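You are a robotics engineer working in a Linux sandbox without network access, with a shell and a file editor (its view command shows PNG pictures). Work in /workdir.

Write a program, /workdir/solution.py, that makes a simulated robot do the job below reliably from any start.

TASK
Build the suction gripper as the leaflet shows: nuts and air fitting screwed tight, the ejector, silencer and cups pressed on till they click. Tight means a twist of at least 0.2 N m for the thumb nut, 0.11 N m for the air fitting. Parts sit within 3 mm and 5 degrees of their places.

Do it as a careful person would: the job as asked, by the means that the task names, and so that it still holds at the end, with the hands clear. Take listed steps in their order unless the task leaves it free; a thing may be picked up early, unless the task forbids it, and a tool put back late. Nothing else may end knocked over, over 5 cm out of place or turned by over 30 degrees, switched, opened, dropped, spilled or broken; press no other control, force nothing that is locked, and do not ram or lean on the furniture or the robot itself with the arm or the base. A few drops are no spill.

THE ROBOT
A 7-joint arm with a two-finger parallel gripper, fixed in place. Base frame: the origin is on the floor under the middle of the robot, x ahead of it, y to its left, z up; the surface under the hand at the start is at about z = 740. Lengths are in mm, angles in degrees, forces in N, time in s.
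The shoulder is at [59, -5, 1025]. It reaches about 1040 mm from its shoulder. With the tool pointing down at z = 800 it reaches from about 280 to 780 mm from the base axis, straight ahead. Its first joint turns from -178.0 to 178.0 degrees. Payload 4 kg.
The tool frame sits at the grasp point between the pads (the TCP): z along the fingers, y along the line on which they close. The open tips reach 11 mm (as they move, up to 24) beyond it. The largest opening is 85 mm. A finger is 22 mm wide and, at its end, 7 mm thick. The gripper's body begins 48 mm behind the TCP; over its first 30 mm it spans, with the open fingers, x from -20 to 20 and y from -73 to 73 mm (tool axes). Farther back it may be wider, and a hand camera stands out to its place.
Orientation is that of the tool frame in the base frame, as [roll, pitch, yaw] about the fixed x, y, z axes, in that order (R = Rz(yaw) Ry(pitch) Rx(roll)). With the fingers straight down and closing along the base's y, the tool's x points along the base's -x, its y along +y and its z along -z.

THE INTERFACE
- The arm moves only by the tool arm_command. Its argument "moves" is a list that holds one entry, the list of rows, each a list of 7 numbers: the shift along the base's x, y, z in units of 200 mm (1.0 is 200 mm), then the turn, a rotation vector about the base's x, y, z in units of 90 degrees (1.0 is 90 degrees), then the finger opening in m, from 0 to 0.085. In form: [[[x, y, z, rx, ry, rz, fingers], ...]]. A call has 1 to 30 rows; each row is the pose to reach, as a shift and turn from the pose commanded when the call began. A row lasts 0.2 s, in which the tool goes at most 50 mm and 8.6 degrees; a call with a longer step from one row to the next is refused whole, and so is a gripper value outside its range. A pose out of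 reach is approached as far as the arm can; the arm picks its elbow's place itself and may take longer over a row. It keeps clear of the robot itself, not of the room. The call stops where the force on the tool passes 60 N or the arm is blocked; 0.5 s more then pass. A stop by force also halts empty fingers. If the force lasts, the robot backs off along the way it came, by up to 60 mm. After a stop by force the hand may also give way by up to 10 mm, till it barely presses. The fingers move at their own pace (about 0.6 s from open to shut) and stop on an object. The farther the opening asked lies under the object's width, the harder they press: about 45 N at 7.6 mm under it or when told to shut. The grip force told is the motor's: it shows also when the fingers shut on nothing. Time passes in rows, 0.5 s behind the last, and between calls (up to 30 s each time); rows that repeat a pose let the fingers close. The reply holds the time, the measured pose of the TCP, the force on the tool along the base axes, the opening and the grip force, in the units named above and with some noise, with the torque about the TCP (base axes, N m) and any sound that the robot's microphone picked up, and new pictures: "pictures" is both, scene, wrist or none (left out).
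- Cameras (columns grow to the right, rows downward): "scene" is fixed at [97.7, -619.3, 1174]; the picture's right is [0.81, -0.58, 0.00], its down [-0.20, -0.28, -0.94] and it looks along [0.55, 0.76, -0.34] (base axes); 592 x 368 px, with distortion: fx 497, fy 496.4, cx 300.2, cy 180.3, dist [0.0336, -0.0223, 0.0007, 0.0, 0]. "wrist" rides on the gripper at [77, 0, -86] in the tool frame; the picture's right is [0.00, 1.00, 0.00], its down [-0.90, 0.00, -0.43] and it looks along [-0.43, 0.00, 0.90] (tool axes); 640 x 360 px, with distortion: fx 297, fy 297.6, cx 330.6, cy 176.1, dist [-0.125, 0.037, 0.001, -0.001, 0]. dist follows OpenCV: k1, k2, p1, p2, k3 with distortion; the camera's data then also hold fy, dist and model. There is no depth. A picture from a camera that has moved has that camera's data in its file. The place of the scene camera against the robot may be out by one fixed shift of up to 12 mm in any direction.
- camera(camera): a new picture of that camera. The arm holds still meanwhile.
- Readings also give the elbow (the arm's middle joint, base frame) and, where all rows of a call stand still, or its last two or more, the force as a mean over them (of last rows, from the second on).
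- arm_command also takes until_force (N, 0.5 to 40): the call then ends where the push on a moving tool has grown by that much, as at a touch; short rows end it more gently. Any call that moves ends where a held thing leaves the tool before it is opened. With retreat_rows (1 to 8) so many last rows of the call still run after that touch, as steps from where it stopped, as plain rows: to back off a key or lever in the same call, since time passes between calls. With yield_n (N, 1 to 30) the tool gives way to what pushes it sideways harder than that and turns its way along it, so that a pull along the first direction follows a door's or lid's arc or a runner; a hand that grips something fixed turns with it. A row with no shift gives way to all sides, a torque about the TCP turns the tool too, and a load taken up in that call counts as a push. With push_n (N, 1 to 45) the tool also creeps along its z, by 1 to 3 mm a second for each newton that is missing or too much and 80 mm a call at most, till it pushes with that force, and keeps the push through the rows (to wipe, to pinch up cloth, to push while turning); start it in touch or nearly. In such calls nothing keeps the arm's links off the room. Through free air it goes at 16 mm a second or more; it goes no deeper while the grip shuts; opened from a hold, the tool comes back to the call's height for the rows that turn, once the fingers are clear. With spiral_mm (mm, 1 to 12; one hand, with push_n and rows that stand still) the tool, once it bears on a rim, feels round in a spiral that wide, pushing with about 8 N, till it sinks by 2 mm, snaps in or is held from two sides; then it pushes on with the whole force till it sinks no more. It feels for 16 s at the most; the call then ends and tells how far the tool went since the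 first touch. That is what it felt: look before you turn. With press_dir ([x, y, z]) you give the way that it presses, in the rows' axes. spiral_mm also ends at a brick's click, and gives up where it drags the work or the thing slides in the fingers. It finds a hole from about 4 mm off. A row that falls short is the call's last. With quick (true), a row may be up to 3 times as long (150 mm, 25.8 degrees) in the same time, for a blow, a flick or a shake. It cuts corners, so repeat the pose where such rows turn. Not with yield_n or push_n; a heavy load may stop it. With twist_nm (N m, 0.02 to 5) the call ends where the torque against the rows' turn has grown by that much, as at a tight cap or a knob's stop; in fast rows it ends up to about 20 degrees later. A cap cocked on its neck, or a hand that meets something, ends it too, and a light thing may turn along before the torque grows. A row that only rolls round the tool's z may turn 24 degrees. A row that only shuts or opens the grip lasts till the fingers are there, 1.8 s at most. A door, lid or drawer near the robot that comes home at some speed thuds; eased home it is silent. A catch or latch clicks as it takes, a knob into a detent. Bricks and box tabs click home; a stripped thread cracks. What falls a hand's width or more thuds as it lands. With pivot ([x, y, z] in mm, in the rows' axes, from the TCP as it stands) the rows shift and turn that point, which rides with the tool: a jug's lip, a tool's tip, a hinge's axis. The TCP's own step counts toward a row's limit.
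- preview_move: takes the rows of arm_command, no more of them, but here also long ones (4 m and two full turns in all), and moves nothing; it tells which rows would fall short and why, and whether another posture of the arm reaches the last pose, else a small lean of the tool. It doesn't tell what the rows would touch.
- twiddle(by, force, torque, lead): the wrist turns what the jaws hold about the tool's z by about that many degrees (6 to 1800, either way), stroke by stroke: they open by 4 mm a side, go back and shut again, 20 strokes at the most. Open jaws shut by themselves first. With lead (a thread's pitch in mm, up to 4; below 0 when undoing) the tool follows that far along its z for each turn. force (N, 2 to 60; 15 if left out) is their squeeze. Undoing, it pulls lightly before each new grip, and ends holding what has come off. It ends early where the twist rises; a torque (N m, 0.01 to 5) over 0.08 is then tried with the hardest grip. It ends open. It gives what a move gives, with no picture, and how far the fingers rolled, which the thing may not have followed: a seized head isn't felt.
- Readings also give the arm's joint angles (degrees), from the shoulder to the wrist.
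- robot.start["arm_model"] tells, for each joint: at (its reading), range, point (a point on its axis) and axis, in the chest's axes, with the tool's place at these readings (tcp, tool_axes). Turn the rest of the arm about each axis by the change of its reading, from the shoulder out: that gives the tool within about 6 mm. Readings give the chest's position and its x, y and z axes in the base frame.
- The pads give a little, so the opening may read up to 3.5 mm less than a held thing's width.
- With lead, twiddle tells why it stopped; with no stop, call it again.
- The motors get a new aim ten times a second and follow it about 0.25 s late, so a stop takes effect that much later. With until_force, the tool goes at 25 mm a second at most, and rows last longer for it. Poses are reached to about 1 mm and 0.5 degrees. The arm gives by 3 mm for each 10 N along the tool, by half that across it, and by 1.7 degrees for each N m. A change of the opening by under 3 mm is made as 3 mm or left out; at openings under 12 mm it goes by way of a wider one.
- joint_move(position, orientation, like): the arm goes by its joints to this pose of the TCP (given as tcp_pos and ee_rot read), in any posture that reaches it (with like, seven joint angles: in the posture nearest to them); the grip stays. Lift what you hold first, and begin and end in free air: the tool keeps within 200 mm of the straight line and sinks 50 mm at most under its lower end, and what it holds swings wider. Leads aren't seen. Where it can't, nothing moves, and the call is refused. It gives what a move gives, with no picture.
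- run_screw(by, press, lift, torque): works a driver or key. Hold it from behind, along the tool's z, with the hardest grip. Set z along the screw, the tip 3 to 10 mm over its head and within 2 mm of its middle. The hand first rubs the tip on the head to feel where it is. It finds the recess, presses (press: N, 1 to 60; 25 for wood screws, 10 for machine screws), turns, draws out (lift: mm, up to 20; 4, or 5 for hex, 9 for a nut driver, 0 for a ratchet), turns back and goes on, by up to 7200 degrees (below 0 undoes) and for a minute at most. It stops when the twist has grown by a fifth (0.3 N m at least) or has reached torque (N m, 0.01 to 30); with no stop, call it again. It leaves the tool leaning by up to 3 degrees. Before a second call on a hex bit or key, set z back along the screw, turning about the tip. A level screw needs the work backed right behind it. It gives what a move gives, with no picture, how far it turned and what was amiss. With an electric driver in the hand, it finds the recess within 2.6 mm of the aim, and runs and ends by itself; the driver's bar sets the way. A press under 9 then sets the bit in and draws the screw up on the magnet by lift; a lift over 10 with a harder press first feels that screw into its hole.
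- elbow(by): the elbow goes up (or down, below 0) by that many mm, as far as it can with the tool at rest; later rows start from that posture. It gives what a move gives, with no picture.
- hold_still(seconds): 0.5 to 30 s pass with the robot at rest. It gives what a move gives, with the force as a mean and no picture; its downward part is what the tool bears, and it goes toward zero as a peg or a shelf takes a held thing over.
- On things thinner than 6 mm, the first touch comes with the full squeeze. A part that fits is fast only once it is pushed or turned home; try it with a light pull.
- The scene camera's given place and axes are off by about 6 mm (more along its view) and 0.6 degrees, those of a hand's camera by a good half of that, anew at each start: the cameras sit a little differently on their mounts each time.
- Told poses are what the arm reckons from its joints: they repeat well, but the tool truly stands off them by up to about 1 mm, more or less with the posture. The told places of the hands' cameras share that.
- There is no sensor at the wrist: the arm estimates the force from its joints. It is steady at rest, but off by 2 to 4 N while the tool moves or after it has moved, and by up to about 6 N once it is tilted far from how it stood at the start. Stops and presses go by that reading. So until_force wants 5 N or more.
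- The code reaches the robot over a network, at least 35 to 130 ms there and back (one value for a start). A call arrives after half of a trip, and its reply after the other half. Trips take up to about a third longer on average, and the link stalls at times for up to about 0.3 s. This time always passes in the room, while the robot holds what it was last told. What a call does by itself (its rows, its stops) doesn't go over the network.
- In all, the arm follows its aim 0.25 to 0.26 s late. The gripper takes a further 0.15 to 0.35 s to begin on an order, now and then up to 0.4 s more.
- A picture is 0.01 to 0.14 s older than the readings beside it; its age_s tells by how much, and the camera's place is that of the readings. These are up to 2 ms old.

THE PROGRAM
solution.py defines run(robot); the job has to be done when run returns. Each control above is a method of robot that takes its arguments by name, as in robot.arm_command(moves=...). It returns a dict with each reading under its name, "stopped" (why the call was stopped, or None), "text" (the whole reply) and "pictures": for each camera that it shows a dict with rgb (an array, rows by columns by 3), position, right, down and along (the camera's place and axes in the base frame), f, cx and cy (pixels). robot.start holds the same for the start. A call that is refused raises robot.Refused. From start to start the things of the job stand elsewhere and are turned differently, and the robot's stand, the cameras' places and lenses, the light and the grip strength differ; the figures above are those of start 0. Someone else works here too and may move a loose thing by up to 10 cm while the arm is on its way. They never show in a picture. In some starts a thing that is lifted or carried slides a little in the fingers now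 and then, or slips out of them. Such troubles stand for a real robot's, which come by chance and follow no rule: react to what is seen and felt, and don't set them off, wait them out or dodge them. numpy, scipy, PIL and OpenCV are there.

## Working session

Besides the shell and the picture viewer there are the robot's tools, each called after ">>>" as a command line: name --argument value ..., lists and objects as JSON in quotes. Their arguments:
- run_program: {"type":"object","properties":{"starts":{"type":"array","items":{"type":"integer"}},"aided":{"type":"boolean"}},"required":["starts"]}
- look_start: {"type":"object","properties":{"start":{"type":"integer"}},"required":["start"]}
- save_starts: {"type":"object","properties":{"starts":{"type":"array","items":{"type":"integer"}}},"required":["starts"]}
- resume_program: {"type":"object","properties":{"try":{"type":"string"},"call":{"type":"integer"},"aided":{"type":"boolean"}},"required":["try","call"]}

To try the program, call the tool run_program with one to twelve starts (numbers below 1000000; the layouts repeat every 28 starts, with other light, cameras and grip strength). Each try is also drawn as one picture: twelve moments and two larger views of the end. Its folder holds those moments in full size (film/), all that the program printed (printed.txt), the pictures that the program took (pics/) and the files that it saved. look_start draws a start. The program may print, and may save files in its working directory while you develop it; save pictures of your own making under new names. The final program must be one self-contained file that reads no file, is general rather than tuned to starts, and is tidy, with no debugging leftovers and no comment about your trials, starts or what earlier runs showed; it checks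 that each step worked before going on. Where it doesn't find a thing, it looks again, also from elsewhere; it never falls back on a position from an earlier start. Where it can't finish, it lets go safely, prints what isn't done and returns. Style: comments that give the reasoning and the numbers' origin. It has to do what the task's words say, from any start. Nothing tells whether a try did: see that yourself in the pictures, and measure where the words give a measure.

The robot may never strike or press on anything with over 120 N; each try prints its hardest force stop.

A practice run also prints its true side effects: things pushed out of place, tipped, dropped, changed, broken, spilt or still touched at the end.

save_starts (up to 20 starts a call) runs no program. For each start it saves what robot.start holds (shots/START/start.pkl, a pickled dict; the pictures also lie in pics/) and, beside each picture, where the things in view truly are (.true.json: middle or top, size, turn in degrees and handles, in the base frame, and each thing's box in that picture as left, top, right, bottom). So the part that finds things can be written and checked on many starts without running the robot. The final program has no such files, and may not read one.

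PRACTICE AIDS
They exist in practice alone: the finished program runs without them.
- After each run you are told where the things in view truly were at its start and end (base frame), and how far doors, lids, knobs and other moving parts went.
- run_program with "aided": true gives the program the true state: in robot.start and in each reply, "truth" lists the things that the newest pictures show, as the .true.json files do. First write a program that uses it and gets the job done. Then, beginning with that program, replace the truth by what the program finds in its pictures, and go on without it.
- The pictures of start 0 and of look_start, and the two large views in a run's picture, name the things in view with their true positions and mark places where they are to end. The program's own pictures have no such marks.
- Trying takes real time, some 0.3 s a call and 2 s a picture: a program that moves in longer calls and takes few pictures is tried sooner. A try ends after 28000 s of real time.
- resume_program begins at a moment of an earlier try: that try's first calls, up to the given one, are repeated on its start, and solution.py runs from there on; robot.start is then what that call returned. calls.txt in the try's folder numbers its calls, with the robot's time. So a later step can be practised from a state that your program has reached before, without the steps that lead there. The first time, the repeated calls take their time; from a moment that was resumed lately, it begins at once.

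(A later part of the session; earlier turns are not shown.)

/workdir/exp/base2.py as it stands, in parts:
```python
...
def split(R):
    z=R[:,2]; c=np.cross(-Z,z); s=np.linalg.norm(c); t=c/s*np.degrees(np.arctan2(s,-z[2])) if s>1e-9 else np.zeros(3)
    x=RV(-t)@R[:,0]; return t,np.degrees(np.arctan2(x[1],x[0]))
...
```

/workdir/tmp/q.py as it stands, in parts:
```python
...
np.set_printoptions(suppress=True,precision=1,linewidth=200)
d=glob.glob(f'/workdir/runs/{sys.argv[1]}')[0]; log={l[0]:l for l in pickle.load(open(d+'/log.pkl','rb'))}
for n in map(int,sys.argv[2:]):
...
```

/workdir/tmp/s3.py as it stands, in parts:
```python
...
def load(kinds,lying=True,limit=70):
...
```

>>> run_program --starts '[255,256,258,259,264,267,268,270,271,273,277,278]' --aided false

```text
start 255: the program ran to its end; ended at 1460 s after 373 calls; force stops 0; side effects: none; picture: runs/027_start255/film.png
truly, at the start (base frame, mm): gripper manifold middle [604.0, -20.0, 778.0], turned -90.0 degrees; bronze filter middle [505.0, 306.0, 747.0], turned 103.0 degrees; cup stem middle [710.0, 244.0, 779.0], turned 173.0 degrees; bronze filter middle [469.0, 245.0, 757.0], turned 89.0 degrees; cup stem middle [472.0, 98.0, 779.0], turned -99.0 degrees; bronze filter middle [522.0, 240.0, 757.0], turned 167.0 degrees; cup stem middle [700.0, 73.0, 779.0], turned -27.0 degrees; bronze filter middle [670.0, 238.0, 757.0], turned -76.0 degrees; cup stem middle [380.0, 141.0, 769.0], turned -137.0 degrees; clamp plate middle [443.0, -20.0, 770.0], turned -90.0 degrees; thumb nut middle [436.0, 297.0, 753.0], turned -5.0 degrees; thumb nut middle [555.0, 201.0, 757.0], turned 72.0 degrees; air fitting middle [715.0, -225.0, 761.0], turned 85.0 degrees; ejector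 cartridge middle [779.0, -348.0, 751.0], turned -59.0 degrees; silencer middle [584.0, -159.0, 761.0], turned -5.0 degrees; suction cup middle [713.0, -17.0, 765.0], turned -154.0 degrees
truly, at the end (base frame, mm): gripper manifold middle [605.0, -20.0, 778.0], turned -91.0 degrees; cup stem middle [557.0, -51.0, 807.0], turned 172.0 degrees; cup stem middle [611.0, 12.0, 807.0], turned -100.0 degrees; cup stem middle [609.0, -52.0, 807.0], turned -28.0 degrees; cup stem middle [558.0, 13.0, 807.0], turned -138.0 degrees; clamp plate middle [584.0, -20.0, 804.0], turned 89.0 degrees; thumb nut middle [582.0, -98.0, 805.0], turned -30.0 degrees; thumb nut middle [586.0, 58.0, 805.0], turned 47.0 degrees; air fitting middle [646.0, -61.0, 796.0], turned -10.0 degrees; ejector cartridge middle [648.0, 19.0, 794.0], turned 44.0 degrees; silencer middle [648.0, 19.0, 827.0], turned 49.0 degrees; suction cup middle [557.0, -51.0, 842.0], turned -139.0 degrees; suction cup middle [609.0, -52.0, 842.0], turned 137.0 degrees; suction cup middle [558.0, 13.0, 842.0], turned 46.0 degrees; suction cup middle [611.0, 12.0, 842.0], turned 26.0 degrees; suction gripper kit board middle [558.0, -20.0, 749.0], turned -90.0 degrees
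The suction gripper is built.

start 256: the program ran to its end; ended at 1564 s after 420 calls; force stops 0; side effects: none; picture: runs/027_start256/film.png
truly, at the start (base frame, mm): gripper manifold middle [654.0, 180.0, 778.0], turned -90.0 degrees; bronze filter middle [673.0, 361.0, 757.0], turned 21.0 degrees; cup stem middle [730.0, 506.0, 769.0], turned -76.0 degrees; bronze filter middle [574.0, 391.0, 757.0], turned -180.0 degrees; cup stem middle [561.0, 84.0, 779.0], turned 176.0 degrees; bronze filter middle [565.0, 228.0, 757.0], turned -61.0 degrees; cup stem middle [590.0, 35.0, 779.0], turned -70.0 degrees; bronze filter middle [435.0, 391.0, 747.0], turned 119.0 degrees; cup stem middle [658.0, 468.0, 779.0], turned 78.0 degrees; clamp plate middle [472.0, 194.0, 770.0], turned 91.0 degrees; thumb nut middle [571.0, 465.0, 757.0], turned -62.0 degrees; thumb nut middle [516.0, 478.0, 757.0], turned -48.0 degrees; air fitting middle [426.0, 46.0, 751.0], turned -40.0 degrees; ejector cartridge middle [614.0, -98.0, 761.0], turned 141.0 degrees; silencer middle [715.0, -69.0, 761.0], turned 130.0 degrees; suction cup middle [741.0, 7.0, 765.0], turned -91.0 degrees
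truly, at the end (base frame, mm): gripper manifold middle [655.0, 181.0, 778.0], turned -91.0 degrees; cup stem middle [607.0, 150.0, 807.0], turned -35.0 degrees; cup stem middle [660.0, 213.0, 807.0], turned 176.0 degrees; cup stem middle [660.0, 149.0, 807.0], turned -56.0 degrees; cup stem middle [608.0, 214.0, 807.0], turned 77.0 degrees; clamp plate middle [634.0, 182.0, 804.0], turned -90.0 degrees; thumb nut middle [633.0, 103.0, 805.0], turned -85.0 degrees; thumb nut middle [635.0, 259.0, 805.0], turned -65.0 degrees; air fitting middle [697.0, 141.0, 796.0], turned -45.0 degrees; ejector cartridge middle [697.0, 221.0, 794.0], turned -7.0 degrees; silencer middle [698.0, 221.0, 827.0], turned -14.0 degrees; suction cup middle [660.0, 149.0, 842.0], turned -76.0 degrees; suction cup middle [608.0, 214.0, 842.0], turned 106.0 degrees; suction cup middle [607.0, 150.0, 842.0], turned 103.0 degrees; suction cup middle [660.0, 213.0, 842.0], turned -161.0 degrees; suction gripper kit board middle [608.0, 180.0, 749.0], turned -90.0 degrees
The suction gripper is built.

start 258: the program ran to its end; ended at 1548 s after 423 calls; force stops 0; side effects: none; picture: runs/027_start258/film.png
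truly, at the start (base frame, mm): gripper manifold middle [604.0, 80.0, 778.0], turned -90.0 degrees; bronze filter middle [490.0, 269.0, 757.0], turned 14.0 degrees; bronze filter middle [718.0, 14.0, 757.0], turned -31.0 degrees; cup stem middle [704.0, 86.0, 779.0], turned 88.0 degrees; bronze filter middle [693.0, 167.0, 757.0], turned -127.0 degrees; cup stem middle [783.0, 286.0, 753.0], turned -90.0 degrees; bronze filter middle [424.0, 399.0, 747.0], turned -6.0 degrees; cup stem middle [409.0, 265.0, 779.0], turned 149.0 degrees; clamp plate middle [443.0, 80.0, 770.0], turned -90.0 degrees; thumb nut middle [383.0, 319.0, 749.0], turned 52.0 degrees; thumb nut middle [517.0, 387.0, 757.0], turned -44.0 degrees; air fitting middle [674.0, -202.0, 761.0], turned -33.0 degrees; ejector cartridge middle [415.0, -167.0, 761.0], turned 59.0 degrees; silencer middle [615.0, -93.0, 761.0], turned 81.0 degrees; suction cup middle [497.0, -65.0, 765.0], turned -91.0 degrees; suction cup middle [619.0, -193.0, 765.0], turned 58.0 degrees
truly, at the end (base frame, mm): gripper manifold middle [605.0, 80.0, 778.0], turned -91.0 degrees; cup stem middle [557.0, 49.0, 807.0], turned 97.0 degrees; cup stem middle [610.0, 112.0, 807.0], turned 87.0 degrees; cup stem middle [558.0, 112.0, 807.0], turned -120.0 degrees; cup stem middle [609.0, 48.0, 807.0], turned 148.0 degrees; clamp plate middle [584.0, 80.0, 804.0], turned -91.0 degrees; thumb nut middle [582.0, 2.0, 805.0], turned 30.0 degrees; thumb nut middle [585.0, 158.0, 805.0], turned -68.0 degrees; air fitting middle [646.0, 39.0, 796.0], turned 142.0 degrees; ejector cartridge middle [647.0, 119.0, 794.0], turned 169.0 degrees; silencer middle [647.0, 119.0, 827.0], turned 168.0 degrees; suction cup middle [609.0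, 48.0, 842.0], turned -91.0 degrees; suction cup middle [558.0, 112.0, 842.0], turned 147.0 degrees; suction cup middle [557.0, 49.0, 842.0], turned -23.0 degrees; suction cup middle [610.0, 112.0, 842.0], turned 155.0 degrees; suction gripper kit board middle [558.0, 80.0, 749.0], turned -90.0 degrees
The suction gripper is built.

start 259: the program ran to its end; ended at 1482 s after 395 calls; force stops 0; side effects: none; picture: runs/027_start259/film.png
truly, at the start (base frame, mm): gripper manifold middle [654.0, -20.0, 778.0], turned -90.0 degrees; bronze filter middle [527.0, 332.0, 747.0], turned -61.0 degrees; cup stem middle [668.0, 157.0, 779.0], turned 94.0 degrees; bronze filter middle [605.0, 243.0, 757.0], turned 64.0 degrees; cup stem middle [468.0, 234.0, 779.0], turned 91.0 degrees; bronze filter middle [563.0, 251.0, 757.0], turned 66.0 degrees; cup stem middle [743.0, 266.0, 779.0], turned -58.0 degrees; bronze filter middle [528.0, 95.0, 757.0], turned -104.0 degrees; cup stem middle [620.0, 195.0, 779.0], turned 143.0 degrees; clamp plate middle [493.0, -20.0, 770.0], turned -90.0 degrees; thumb nut middle [649.0, 305.0, 754.0], turned 0.0 degrees; thumb nut middle [477.0, 289.0, 757.0], turned -20.0 degrees; air fitting middle [793.0, -260.0, 751.0], turned 79.0 degrees; ejector cartridge middle [484.0, -170.0, 761.0], turned -92.0 degrees; silencer middle [563.0, 91.0, 761.0], turned 174.0 degrees; suction cup middle [755.0, 63.0, 765.0], turned -48.0 degrees
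truly, at the end (base frame, mm): gripper manifold middle [654.0, -20.0, 778.0], turned -91.0 degrees; cup stem middle [660.0, 12.0, 807.0], turned 93.0 degrees; cup stem middle [608.0, 13.0, 807.0], turned 90.0 degrees; cup stem middle [606.0, -51.0, 807.0], turned -60.0 degrees; cup stem middle [658.0, -52.0, 807.0], turned 142.0 degrees; clamp plate middle [633.0, -19.0, 804.0], turned -91.0 degrees; thumb nut middle [631.0, -97.0, 805.0], turned -8.0 degrees; thumb nut middle [635.0, 59.0, 805.0], turned -44.0 degrees; air fitting middle [695.0, -60.0, 796.0], turned -139.0 degrees; ejector cartridge middle [697.0, 19.0, 793.0], turned 26.0 degrees; silencer middle [697.0, 19.0, 827.0], turned 154.0 degrees; suction cup middle [608.0, 13.0, 842.0], turned -48.0 degrees; suction cup middle [658.0, -52.0, 842.0], turned -156.0 degrees; suction cup middle [606.0, -51.0, 842.0], turned 58.0 degrees; suction cup middle [660.0, 12.0, 842.0], turned -119.0 degrees; suction gripper kit board middle [608.0, -20.0, 749.0], turned -90.0 degrees
The suction gripper is built.

start 264: the program ran to its end; ended at 1649 s after 445 calls; force stops 0; side effects: none; picture: runs/027_start264/film.png
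truly, at the start (base frame, mm): gripper manifold middle [554.0, 130.0, 778.0], turned -90.0 degrees; bronze filter middle [660.0, 388.0, 757.0], turned 175.0 degrees; cup stem middle [530.0, 4.0, 779.0], turned 148.0 degrees; bronze filter middle [563.0, 453.0, 748.0], turned -180.0 degrees; cup stem middle [346.0, 409.0, 779.0], turned -10.0 degrees; bronze filter middle [420.0, 452.0, 747.0], turned -48.0 degrees; cup stem middle [497.0, 494.0, 749.0], turned 22.0 degrees; bronze filter middle [328.0, 307.0, 748.0], turned -90.0 degrees; cup stem middle [472.0, 335.0, 779.0], turned -6.0 degrees; clamp plate middle [393.0, 130.0, 770.0], turned -90.0 degrees; thumb nut middle [569.0, 363.0, 757.0], turned 104.0 degrees; thumb nut middle [662.0, 307.0, 757.0], turned 159.0 degrees; air fitting middle [466.0, 125.0, 761.0], turned 51.0 degrees; ejector cartridge middle [663.0, 133.0, 761.0], turned 138.0 degrees; silencer middle [310.0, -9.0, 752.0], turned -150.0 degrees; suction cup middle [384.0, -62.0, 765.0], turned -52.0 degrees
truly, at the end (base frame, mm): gripper manifold middle [554.0, 131.0, 778.0], turned -91.0 degrees; cup stem middle [559.0, 99.0, 807.0], turned 162.0 degrees; cup stem middle [560.0, 163.0, 807.0], turned -11.0 degrees; cup stem middle [507.0, 99.0, 807.0], turned 15.0 degrees; cup stem middle [508.0, 163.0, 807.0], turned -7.0 degrees; clamp plate middle [534.0, 131.0, 804.0], turned 89.0 degrees; thumb nut middle [535.0, 209.0, 805.0], turned 80.0 degrees; thumb nut middle [532.0, 53.0, 805.0], turned 174.0 degrees; air fitting middle [596.0, 90.0, 796.0], turned -37.0 degrees; ejector cartridge middle [597.0, 170.0, 794.0], turned 170.0 degrees; silencer middle [597.0, 170.0, 827.0], turned -88.0 degrees; suction cup middle [508.0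, 163.0, 842.0], turned 38.0 degrees; suction cup middle [507.0, 99.0, 842.0], turned -175.0 degrees; suction cup middle [559.0, 99.0, 842.0], turned 127.0 degrees; suction cup middle [560.0, 163.0, 842.0], turned -176.0 degrees; suction gripper kit board middle [508.0, 130.0, 749.0], turned -90.0 degrees
The suction gripper is built.

start 267: the program ran to its end; ended at 1395 s after 315 calls; force stops 0; side effects: sg ejector on the floor; picture: runs/027_start267/film.png
truly, at the start (base frame, mm): gripper manifold middle [719.0, 99.0, 778.0], turned 171.0 degrees; bronze filter middle [727.0, 234.0, 757.0], turned 176.0 degrees; cup stem middle [498.0, 303.0, 779.0], turned 70.0 degrees; bronze filter middle [795.0, 209.0, 757.0], turned -54.0 degrees; cup stem middle [538.0, 252.0, 779.0], turned 52.0 degrees; bronze filter middle [689.0, 223.0, 757.0], turned 116.0 degrees; cup stem middle [795.0, 419.0, 779.0], turned 31.0 degrees; bronze filter middle [451.0, 365.0, 748.0], turned 63.0 degrees; cup stem middle [506.0, 434.0, 779.0], turned 152.0 degrees; clamp plate middle [543.0, 130.0, 770.0], turned -90.0 degrees; thumb nut middle [710.0, 392.0, 757.0], turned 38.0 degrees; thumb nut middle [569.0, 413.0, 757.0], turned -124.0 degrees; air fitting middle [611.0, -17.0, 761.0], turned -59.0 degrees; ejector cartridge middle [472.0, -11.0, 754.0], turned -138.0 degrees; silencer middle [637.0, -91.0, 762.0], turned 176.0 degrees; suction cup middle [879.0, -163.0, 755.0], turned -176.0 degrees
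truly, at the end (base frame, mm): gripper manifold middle [676.0, 114.0, 778.0], turned 146.0 degrees; cup stem middle [646.0, 127.0, 807.0], turned 44.0 degrees; cup stem middle [699.0, 91.0, 807.0], turned 26.0 degrees; cup stem middle [675.0, 170.0, 807.0], turned -8.0 degrees; cup stem middle [728.0, 135.0, 807.0], turned 125.0 degrees; clamp plate middle [687.0, 131.0, 804.0], turned 146.0 degrees; thumb nut middle [622.0, 174.0, 805.0], turned 15.0 degrees; thumb nut middle [752.0, 88.0, 805.0], turned -148.0 degrees; air fitting middle [619.0, 101.0, 796.0], turned -99.0 degrees; ejector cartridge middle [742.0, -296.0, 11.0], turned -132.0 degrees; silencer middle [637.0, -94.0, 762.0], turned 177.0 degrees; suction cup middle [879.0, -163.0, 755.0], turned -176.0 degrees; suction cup middle [687.0, -139.0, 765.0], turned -17.0 degrees; suction cup middle [496.0, -78.0, 765.0], turned -102.0 degrees; suction cup middle [555.0, -48.0, 765.0], turned -29.0 degrees; suction gripper kit board middle [658.0, 130.0, 749.0], turned -90.0 degrees
Not finished: no ejector was found. Not fitted: ejector, silencer, cup, cup, cup, cup.

start 268: the program ran to its end; ended at 1624 s after 435 calls; force stops 0; side effects: none; picture: runs/027_start268/film.png
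truly, at the start (base frame, mm): gripper manifold middle [743.0, 20.0, 778.0], turned -91.0 degrees; bronze filter middle [750.0, 147.0, 757.0], turned 173.0 degrees; cup stem middle [587.0, 358.0, 769.0], turned -12.0 degrees; bronze filter middle [652.0, 227.0, 757.0], turned 153.0 degrees; cup stem middle [807.0, 167.0, 779.0], turned -168.0 degrees; bronze filter middle [581.0, 148.0, 757.0], turned -177.0 degrees; cup stem middle [769.0, 289.0, 779.0], turned -38.0 degrees; bronze filter middle [622.0, 314.0, 757.0], turned 88.0 degrees; cup stem middle [539.0, 353.0, 769.0], turned 91.0 degrees; clamp plate middle [526.0, 29.0, 770.0], turned -78.0 degrees; thumb nut middle [732.0, 233.0, 757.0], turned -74.0 degrees; thumb nut middle [486.0, 323.0, 753.0], turned -149.0 degrees; air fitting middle [643.0, -136.0, 761.0], turned 11.0 degrees; ejector cartridge middle [797.0, -266.0, 761.0], turned 2.0 degrees; silencer middle [813.0, -191.0, 761.0], turned 162.0 degrees; suction cup middle [573.0, -103.0, 765.0], turned -174.0 degrees
truly, at the end (base frame, mm): gripper manifold middle [707.0, 15.0, 778.0], turned -92.0 degrees; cup stem middle [713.0, 47.0, 807.0], turned -12.0 degrees; cup stem middle [659.0, -15.0, 807.0], turned -169.0 degrees; cup stem middle [661.0, 48.0, 807.0], turned -36.0 degrees; clamp plate middle [685.0, 16.0, 804.0], turned -92.0 degrees; thumb nut middle [689.0, 94.0, 805.0], turned -97.0 degrees; thumb nut middle [683.0, -62.0, 805.0], turned 147.0 degrees; air fitting middle [747.0, -27.0, 796.0], turned 173.0 degrees; ejector cartridge middle [750.0, 53.0, 794.0], turned -167.0 degrees; silencer middle [750.0, 53.0, 827.0], turned 173.0 degrees; suction cup middle [661.0, 48.0, 842.0], turned -84.0 degrees; suction cup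 middle [713.0, 47.0, 842.0], turned -102.0 degrees; suction cup middle [659.0, -15.0, 842.0], turned -139.0 degrees; suction cup middle [710.0, -17.0, 842.0], turned 127.0 degrees; suction gripper kit board middle [658.0, 30.0, 749.0], turned -90.0 degrees
Mishap: the plate or the manifold is not where it should be
The suction gripper is built.

start 270: the program ran to its end; ended at 1485 s after 389 calls; force stops 0; side effects: none; picture: runs/027_start270/film.png
truly, at the start (base frame, mm): gripper manifold middle [654.0, 30.0, 778.0], turned -90.0 degrees; bronze filter middle [689.0, 228.0, 757.0], turned -137.0 degrees; cup stem middle [459.0, 327.0, 779.0], turned -67.0 degrees; bronze filter middle [561.0, -8.0, 757.0], turned -180.0 degrees; cup stem middle [639.0, 261.0, 779.0], turned -178.0 degrees; bronze filter middle [428.0, 64.0, 747.0], turned 141.0 degrees; cup stem middle [747.0, 283.0, 779.0], turned -74.0 degrees; bronze filter middle [605.0, 302.0, 757.0], turned 39.0 degrees; cup stem middle [757.0, 19.0, 779.0], turned 87.0 degrees; clamp plate middle [493.0, 30.0, 770.0], turned -90.0 degrees; thumb nut middle [562.0, 350.0, 749.0], turned 92.0 degrees; thumb nut middle [506.0, 291.0, 757.0], turned -170.0 degrees; air fitting middle [575.0, -275.0, 761.0], turned 70.0 degrees; ejector cartridge middle [587.0, -221.0, 761.0], turned 66.0 degrees; silencer middle [649.0, -239.0, 761.0], turned -9.0 degrees; suction cup middle [513.0, -144.0, 765.0], turned 144.0 degrees
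truly, at the end (base frame, mm): gripper manifold middle [655.0, 30.0, 778.0], turned -91.0 degrees; cup stem middle [659.0, -1.0, 807.0], turned -68.0 degrees; cup stem middle [661.0, 63.0, 807.0], turned -179.0 degrees; cup stem middle [607.0, -1.0, 807.0], turned -75.0 degrees; cup stem middle [609.0, 64.0, 807.0], turned 85.0 degrees; clamp plate middle [635.0, 31.0, 804.0], turned -91.0 degrees; thumb nut middle [632.0, -47.0, 805.0], turned 61.0 degrees; thumb nut middle [635.0, 109.0, 805.0], turned 170.0 degrees; air fitting middle [696.0, -10.0, 796.0], turned -179.0 degrees; ejector cartridge middle [698.0, 70.0, 794.0], turned 0.0 degrees; silencer middle [698.0, 70.0, 827.0], turned -172.0 degrees; suction cup middle [661.0, 63.0, 842.0], turned -96.0 degrees; suction cup middle [607.0, -1.0, 842.0], turned -93.0 degrees; suction cup middle [609.0, 64.0, 842.0], turned -113.0 degrees; suction cup middle [659.0, -1.0, 842.0], turned -46.0 degrees; suction gripper kit board middle [608.0, 30.0, 749.0], turned -90.0 degrees
The suction gripper is built.

start 271: the program ran to its end; ended at 1774 s after 517 calls; force stops 0; side effects: none; picture: runs/027_start271/film.png
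truly, at the start (base frame, mm): gripper manifold middle [554.0, 130.0, 778.0], turned -90.0 degrees; bronze filter middle [663.0, 319.0, 757.0], turned -93.0 degrees; cup stem middle [582.0, 433.0, 779.0], turned -116.0 degrees; bronze filter middle [346.0, 436.0, 757.0], turned 6.0 degrees; cup stem middle [326.0, 215.0, 769.0], turned 18.0 degrees; bronze filter middle [355.0, 97.0, 757.0], turned -49.0 degrees; cup stem middle [387.0, 435.0, 779.0], turned -59.0 degrees; bronze filter middle [360.0, 31.0, 757.0], turned -92.0 degrees; cup stem middle [365.0, -54.0, 779.0], turned 14.0 degrees; clamp plate middle [426.0, 157.0, 770.0], turned -91.0 degrees; thumb nut middle [373.0, 347.0, 757.0], turned -17.0 degrees; thumb nut middle [333.0, 158.0, 749.0], turned -176.0 degrees; air fitting middle [665.0, 114.0, 761.0], turned -77.0 degrees; ejector cartridge middle [667.0, 63.0, 761.0], turned 118.0 degrees; silencer middle [649.0, -48.0, 761.0], turned 123.0 degrees; suction cup middle [657.0, 259.0, 765.0], turned -58.0 degrees
truly, at the end (base frame, mm): gripper manifold middle [554.0, 127.0, 778.0], turned -93.0 degrees; cup stem middle [506.0, 98.0, 807.0], turned -104.0 degrees; cup stem middle [561.0, 159.0, 807.0], turned -62.0 degrees; cup stem middle [509.0, 162.0, 807.0], turned 40.0 degrees; clamp plate middle [534.0, 129.0, 804.0], turned -93.0 degrees; thumb nut middle [538.0, 207.0, 805.0], turned -37.0 degrees; thumb nut middle [529.0, 51.0, 805.0], turned 160.0 degrees; air fitting middle [594.0, 85.0, 796.0], turned -54.0 degrees; ejector cartridge middle [599.0, 165.0, 793.0], turned 174.0 degrees; silencer middle [599.0, 165.0, 827.0], turned 25.0 degrees; suction cup middle [506.0, 98.0, 842.0], turned 167.0 degrees; suction cup middle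 [561.0, 159.0, 842.0], turned -70.0 degrees; suction cup middle [509.0, 162.0, 842.0], turned 161.0 degrees; suction cup middle [558.0, 95.0, 842.0], turned 93.0 degrees; suction gripper kit board middle [508.0, 130.0, 749.0], turned -90.0 degrees; suction gripper leaflet middle [803.0, 227.0, 873.0], turned -90.0 degrees
Mishap: the part does not find its seat
Mishap: the part does not find its seat
The suction gripper is built.

start 273: the program ran to its end; ended at 1696 s after 454 calls; force stops 0; side effects: none; picture: runs/027_start273/film.png
truly, at the start (base frame, mm): gripper manifold middle [604.0, 180.0, 778.0], turned -90.0 degrees; bronze filter middle [720.0, 384.0, 757.0], turned 141.0 degrees; cup stem middle [508.0, 397.0, 779.0], turned -10.0 degrees; bronze filter middle [673.0, 449.0, 757.0], turned 66.0 degrees; cup stem middle [482.0, 469.0, 779.0], turned 71.0 degrees; bronze filter middle [731.0, 471.0, 748.0], turned 91.0 degrees; cup stem middle [380.0, 157.0, 769.0], turned 93.0 degrees; bronze filter middle [706.0, 225.0, 757.0], turned -8.0 degrees; cup stem middle [652.0, 396.0, 779.0], turned -134.0 degrees; clamp plate middle [456.0, 144.0, 770.0], turned 89.0 degrees; thumb nut middle [618.0, 489.0, 757.0], turned -116.0 degrees; thumb nut middle [424.0, 393.0, 757.0], turned -77.0 degrees; air fitting middle [738.0, -97.0, 751.0], turned 83.0 degrees; ejector cartridge middle [484.0, -28.0, 761.0], turned 12.0 degrees; silencer middle [430.0, -61.0, 761.0], turned 160.0 degrees; suction cup middle [711.0, 129.0, 765.0], turned 166.0 degrees
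truly, at the end (base frame, mm): gripper manifold middle [604.0, 180.0, 778.0], turned -91.0 degrees; cup stem middle [610.0, 213.0, 807.0], turned -10.0 degrees; cup stem middle [609.0, 148.0, 807.0], turned 46.0 degrees; cup stem middle [558.0, 213.0, 807.0], turned 92.0 degrees; cup stem middle [557.0, 149.0, 807.0], turned -135.0 degrees; clamp plate middle [583.0, 181.0, 804.0], turned -91.0 degrees; thumb nut middle [582.0, 103.0, 805.0], turned -143.0 degrees; thumb nut middle [584.0, 259.0, 805.0], turned -99.0 degrees; air fitting middle [646.0, 140.0, 796.0], turned 157.0 degrees; ejector cartridge middle [647.0, 220.0, 794.0], turned -123.0 degrees; silencer middle [647.0, 220.0, 827.0], turned 171.0 degrees; suction cup middle [557.0, 149.0, 842.0], turned 31.0 degrees; suction cup middle [558.0, 213.0, 842.0], turned -159.0 degrees; suction cup middle [610.0, 213.0, 842.0], turned 21.0 degrees; suction cup middle [609.0, 148.0, 842.0], turned 7.0 degrees; suction gripper kit board middle [558.0, 180.0, 749.0], turned -90.0 degrees
Mishap: stopped in row 8: the held thing left the tool; the commanded pose is now the measured one
Mishap: stopped in row 5: the held thing left the tool; the commanded pose is now the measured one
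The suction gripper is built.

start 277: the program ran to its end; ended at 1462 s after 375 calls; force stops 0; side effects: none; picture: runs/027_start277/film.png
truly, at the start (base frame, mm): gripper manifold middle [604.0, -20.0, 778.0], turned -90.0 degrees; bronze filter middle [448.0, 270.0, 757.0], turned 103.0 degrees; cup stem middle [700.0, 71.0, 779.0], turned 70.0 degrees; bronze filter middle [702.0, 251.0, 757.0], turned -90.0 degrees; cup stem middle [551.0, 173.0, 779.0], turned 150.0 degrees; bronze filter middle [644.0, 304.0, 748.0], turned 163.0 degrees; cup stem middle [704.0, -69.0, 779.0], turned 157.0 degrees; bronze filter middle [431.0, 221.0, 757.0], turned 72.0 degrees; cup stem middle [616.0, 220.0, 779.0], turned 6.0 degrees; clamp plate middle [443.0, -20.0, 770.0], turned -90.0 degrees; thumb nut middle [673.0, 171.0, 757.0], turned -173.0 degrees; thumb nut middle [496.0, 228.0, 757.0], turned 173.0 degrees; air fitting middle [743.0, -140.0, 751.0], turned -151.0 degrees; ejector cartridge middle [428.0, -264.0, 761.0], turned 68.0 degrees; silencer middle [451.0, -147.0, 761.0], turned 66.0 degrees; suction cup middle [602.0, -269.0, 765.0], turned 24.0 degrees
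truly, at the end (base frame, mm): gripper manifold middle [605.0, -19.0, 778.0], turned -91.0 degrees; cup stem middle [609.0, -51.0, 807.0], turned 68.0 degrees; cup stem middle [557.0, -50.0, 807.0], turned 156.0 degrees; cup stem middle [559.0, 14.0, 807.0], turned 4.0 degrees; clamp plate middle [584.0, -18.0, 804.0], turned 89.0 degrees; thumb nut middle [582.0, -97.0, 805.0], turned 165.0 degrees; thumb nut middle [586.0, 59.0, 805.0], turned 148.0 degrees; air fitting middle [646.0, -60.0, 796.0], turned 162.0 degrees; ejector cartridge middle [648.0, 20.0, 794.0], turned 41.0 degrees; silencer middle [648.0, 20.0, 827.0], turned 6.0 degrees; suction cup middle [609.0, -51.0, 842.0], turned 54.0 degrees; suction cup middle [557.0, -50.0, 842.0], turned -124.0 degrees; suction cup middle [559.0, 14.0, 842.0], turned -1.0 degrees; suction cup middle [610.0, 13.0, 842.0], turned 87.0 degrees; suction gripper kit board middle [558.0, -20.0, 749.0], turned -90.0 degrees; suction gripper leaflet middle [865.0, 43.0, 873.0], turned -93.0 degrees
The suction gripper is built.

start 278: the program ran to its end; ended at 1411 s after 356 calls; force stops 0; side effects: none; picture: runs/027_start278/film.png
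truly, at the start (base frame, mm): gripper manifold middle [604.0, 30.0, 778.0], turned -90.0 degrees; bronze filter middle [717.0, 7.0, 757.0], turned -160.0 degrees; cup stem middle [697.0, 63.0, 779.0], turned 11.0 degrees; bronze filter middle [509.0, 255.0, 757.0], turned 3.0 degrees; cup stem middle [720.0, 114.0, 779.0], turned 105.0 degrees; bronze filter middle [398.0, 289.0, 757.0], turned 109.0 degrees; cup stem middle [694.0, -38.0, 779.0], turned -93.0 degrees; bronze filter middle [631.0, 207.0, 757.0], turned 66.0 degrees; cup stem middle [639.0, 259.0, 779.0], turned -15.0 degrees; clamp plate middle [437.0, 54.0, 770.0], turned 70.0 degrees; thumb nut middle [467.0, 292.0, 757.0], turned 77.0 degrees; thumb nut middle [559.0, 308.0, 757.0], turned -163.0 degrees; air fitting middle [648.0, -98.0, 761.0], turned -39.0 degrees; ejector cartridge middle [441.0, -163.0, 761.0], turned -102.0 degrees; silencer middle [560.0, -243.0, 761.0], turned -26.0 degrees; suction cup middle [532.0, -191.0, 765.0], turned -92.0 degrees
truly, at the end (base frame, mm): gripper manifold middle [604.0, 30.0, 778.0], turned -91.0 degrees; cup stem middle [609.0, -3.0, 807.0], turned 10.0 degrees; cup stem middle [558.0, 62.0, 807.0], turned 104.0 degrees; cup stem middle [557.0, -2.0, 807.0], turned -94.0 degrees; clamp plate middle [583.0, 29.0, 804.0], turned 89.0 degrees; thumb nut middle [585.0, 108.0, 805.0], turned 57.0 degrees; thumb nut middle [582.0, -48.0, 805.0], turned 175.0 degrees; air fitting middle [646.0, -11.0, 796.0], turned -18.0 degrees; ejector cartridge middle [647.0, 69.0, 794.0], turned -3.0 degrees; silencer middle [647.0, 69.0, 827.0], turned -158.0 degrees; suction cup middle [610.0, 61.0, 842.0], turned 28.0 degrees; suction cup middle [609.0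, -3.0, 842.0], turned -81.0 degrees; suction cup middle [558.0, 62.0, 842.0], turned -35.0 degrees; suction cup middle [557.0, -2.0, 842.0], turned -135.0 degrees; suction gripper kit board middle [558.0, 30.0, 749.0], turned -90.0 degrees
The suction gripper is built.
```

```bash
cd /workdir/runs/027_start267 && ls && ls pics | head -5 && ls pics | wc -l && cut -c1-260 calls.txt | sed -n '225,275p'
```

```text
calls.txt
film
film.png
pics
printed.txt
solution.py
000_scene.json
000_scene.png
000_wrist.json
000_wrist.png
004_wrist.json
292
225 895.7 s arm_command
226 961.0 s twiddle
227 962.7 s arm_command
228 967.1 s arm_command
229 969.6 s arm_command
230 972.0 s arm_command
231 979.4 s arm_command
232 981.0 s arm_command
233 982.9 s arm_command
234 984.3 s arm_command
235 985.5 s arm_command
236 991.1 s arm_command
237 994.2 s arm_command
238 996.9 s arm_command
239 998.2 s arm_command
240 999.4 s arm_command
241 1002.0 s elbow
242 1006.3 s arm_command
243 1008.7 s arm_command
244 1011.1 s arm_command
245 1015.6 s elbow
246 1019.7 s arm_command
247 1021.4 s arm_command
248 1023.0 s arm_command
249 1024.4 s arm_command
250 1025.7 s arm_command
251 1028.2 s elbow
252 1030.9 s arm_command
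253 1032.0 s arm_command
254 1035.3 s arm_command
255 1093.0 s twiddle
256 1094.0 s arm_command
257 1132.5 s twiddle
258 1133.9 s arm_command
259 1135.7 s arm_command
260 1140.5 s arm_command
261 1142.9 s arm_command
262 1145.3 s arm_command
263 1149.9 s arm_command
264 1152.9 s arm_command
265 1156.0 s arm_command
266 1161.6 s arm_command
267 1164.3 s arm_command
268 1166.9 s arm_command
269 1169.5 s arm_command
270 1171.8 s arm_command
271 1174.4 s arm_command
272 1177.0 s arm_command
273 1179.6 s arm_command
274 1181.8 s arm_command
275 1184.5 s arm_command
```

View /workdir/runs/027_start267/film.png

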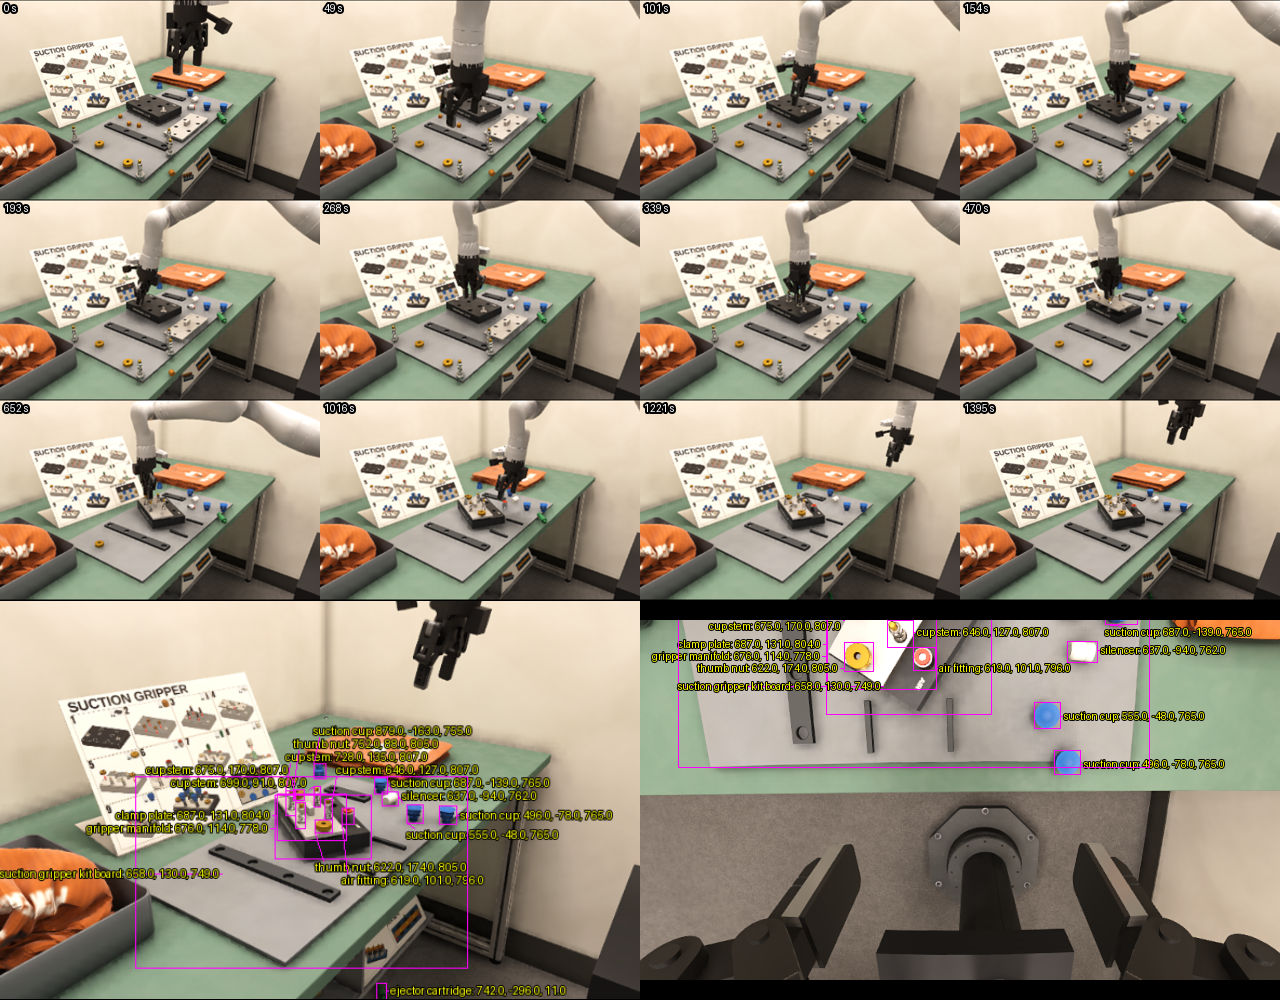

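```bash
cd /workdir/runs/027_start267 && ls pics | grep png | tail -75 | head -30 | tr '\n' ' '; ls film; cat /workdir/tmp/pv.py; cat pics/$(ls pics | grep json | tail -60 | head -1)
```

```text
219_wrist.png 220_wrist.png 221_wrist.png 227_wrist.png 239_wrist.png 240_wrist.png 241_wrist.png 242_wrist.png 252_wrist.png 253_wrist.png 254_wrist.png 261_wrist.png 272_wrist.png 273_wrist.png 274_wrist.png 275_wrist.png 287_wrist.png 288_wrist.png 289_wrist.png 298_wrist.png 306_wrist.png 307_wrist.png 308_wrist.png 309_wrist.png 310_wrist.png 311_wrist.png 313_wrist.png 314_wrist.png 315_wrist.png 316_wrist.png 00_0s.png
01_49s.png
02_101s.png
03_154s.png
04_193s.png
05_268s.png
06_339s.png
07_470s.png
08_652s.png
09_1016s.png
10_1221s.png
11_1395s.png
import sys,glob,cv2,numpy as np,pickle
# pv.py cols scale crop(x0,y0,x1,y1|-) run:call ...
def files(run):
    d=glob.glob(f'/workdir/runs/{run}')[0]; log=pickle.load(open(d+'/log.pkl','rb')); ns=[n for n,c,a,r,p in log if p]
    fs=sorted(glob.glob(d+'/pics/*_wrist.png'),key=lambda f:int(f.split('/')[-1].split('_')[0]))
    return dict(zip(ns,fs[len(fs)-len(ns):]))
if __name__=='__main__':
    cols,sc=int(sys.argv[1]),float(sys.argv[2]); ims=[]
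    for a in sys.argv[4:]:
        if ':' in a: run,a=a.split(':'); F=files(run)
        im=cv2.imread(F[int(a)])
        if sys.argv[3]!='-': x0,y0,x1,y1=map(int,sys.argv[3].split(',')); im=im[y0:y1,x0:x1]
        im=cv2.resize(im,None,fx=sc,fy=sc,interpolation=cv2.INTER_AREA if sc<1 else cv2.INTER_CUBIC); cv2.putText(im,a,(2,14),0,.5,(0,255,255)); ims.append(im)
    while len(ims)%cols: ims.append(ims[0]*0)
    cv2.imwrite('/workdir/tmp/a.png',np.vstack([np.hstack(ims[i:i+cols]) for i in range(0,len(ims),cols)]))
{"position": [622.9, 53.5, 943.0], "right": [-0.0332, -0.9994, 0.0025], "down": [-0.9632, 0.0326, 0.2665], "along": [-0.2665, 0.0064, -0.9638], "f": 297.0, "cx": 330.6, "cy": 176.1, "fy": 297.6, "dist": [-0.125, 0.037, 0.001, -0.001, 0], "model": "radial", "age_s": 0.025}
```

```bash
cd /workdir/tmp && cat > pw.py <<'E'
import sys,glob,cv2,numpy as np,json
# pw.py run cols scale picture numbers...
d=glob.glob(f'/workdir/runs/{sys.argv[1]}')[0]; cols,sc=int(sys.argv[2]),float(sys.argv[3]); ims=[]
for a in sys.argv[4:]:
    f=f'{d}/pics/{int(a):03d}_wrist'; im=cv2.resize(cv2.imread(f+'.png'),None,fx=sc,fy=sc,interpolation=cv2.INTER_AREA)
    cv2.putText(im,a+' '+str(np.round(json.load(open(f+'.json'))['position']).astype(int)),(2,14),0,.5,(0,255,255)); ims.append(im)
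while len(ims)%cols: ims.append(ims[0]*0)
cv2.imwrite('/workdir/tmp/a.png',np.vstack([np.hstack(ims[i:i+cols]) for i in range(0,len(ims),cols)]))
E
python3 pw.py 027_start267 3 0.7 287 288 289 298 306 307 308 309 310 311 313 314
```

```text
(no output)
```

View /workdir/tmp/a.png

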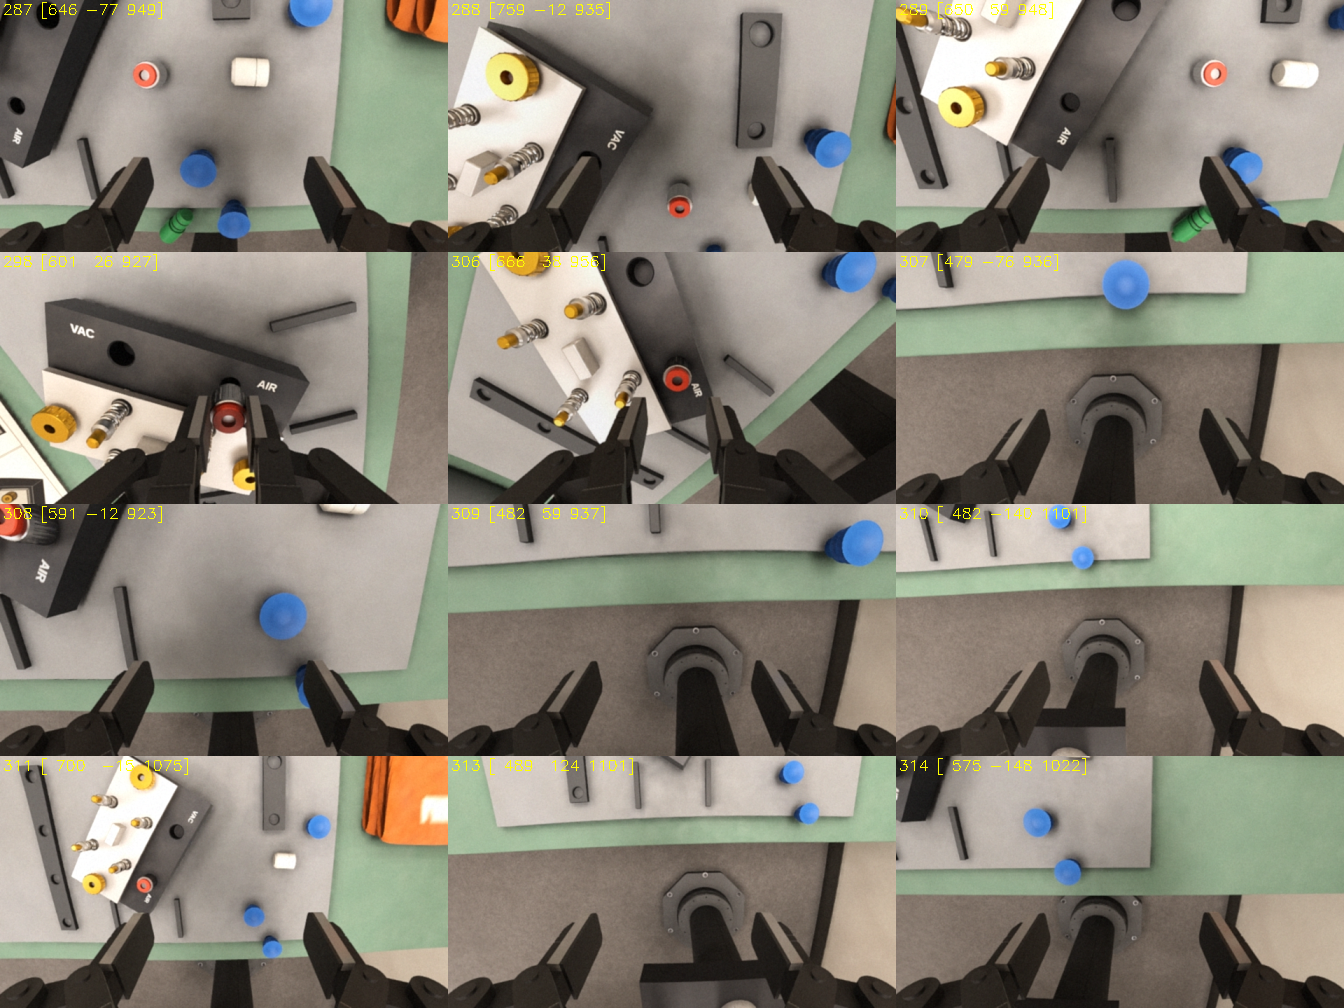

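```bash
cd /workdir/tmp && cat > ej.py <<'E'
import sys,glob,cv2,numpy as np,json
d=glob.glob(f'/workdir/runs/{sys.argv[1]}')[0]; P=np.array(eval(sys.argv[2]),float); ims=[]
for f in sorted(glob.glob(d+'/pics/*_wrist.json')):
    j=json.load(open(f)); R=np.array([j['right'],j['down'],j['along']])
    g=np.stack(np.meshgrid(np.arange(60,-60,-.6),np.arange(60,-60,-.6),indexing='ij'),-1); G=np.dstack([g,0*g[...,0]])+P
    L=(G-j['position'])@R.T
    if L[100,100,2]<50: continue
    x,y=L[...,0]/L[...,2],L[...,1]/L[...,2]; r2=x*x+y*y; k=1+j['dist'][0]*r2+j['dist'][1]*r2*r2
    u,v=(x*k*j['f']+j['cx']).astype('f4'),(y*k*j['fy']+j['cy']).astype('f4')
    if not(10<u[100,100]<630 and 5<v[100,100]<355) or r2[100,100]>2: continue
    im=cv2.remap(cv2.imread(f[:-4]+'png'),u,v,cv2.INTER_CUBIC); cv2.putText(im,f.split('/')[-1][:3],(2,14),0,.5,(0,255,255)); ims.append(im)
    if len(ims)>=36: break
while len(ims)%6: ims.append(ims[0]*0)
cv2.imwrite('/workdir/tmp/a.png',np.vstack([np.hstack(ims[i:i+6]) for i in range(0,len(ims),6)]))
E
python3 ej.py 027_start267 '(472,-11,754)'
```

```text
(no output)
```

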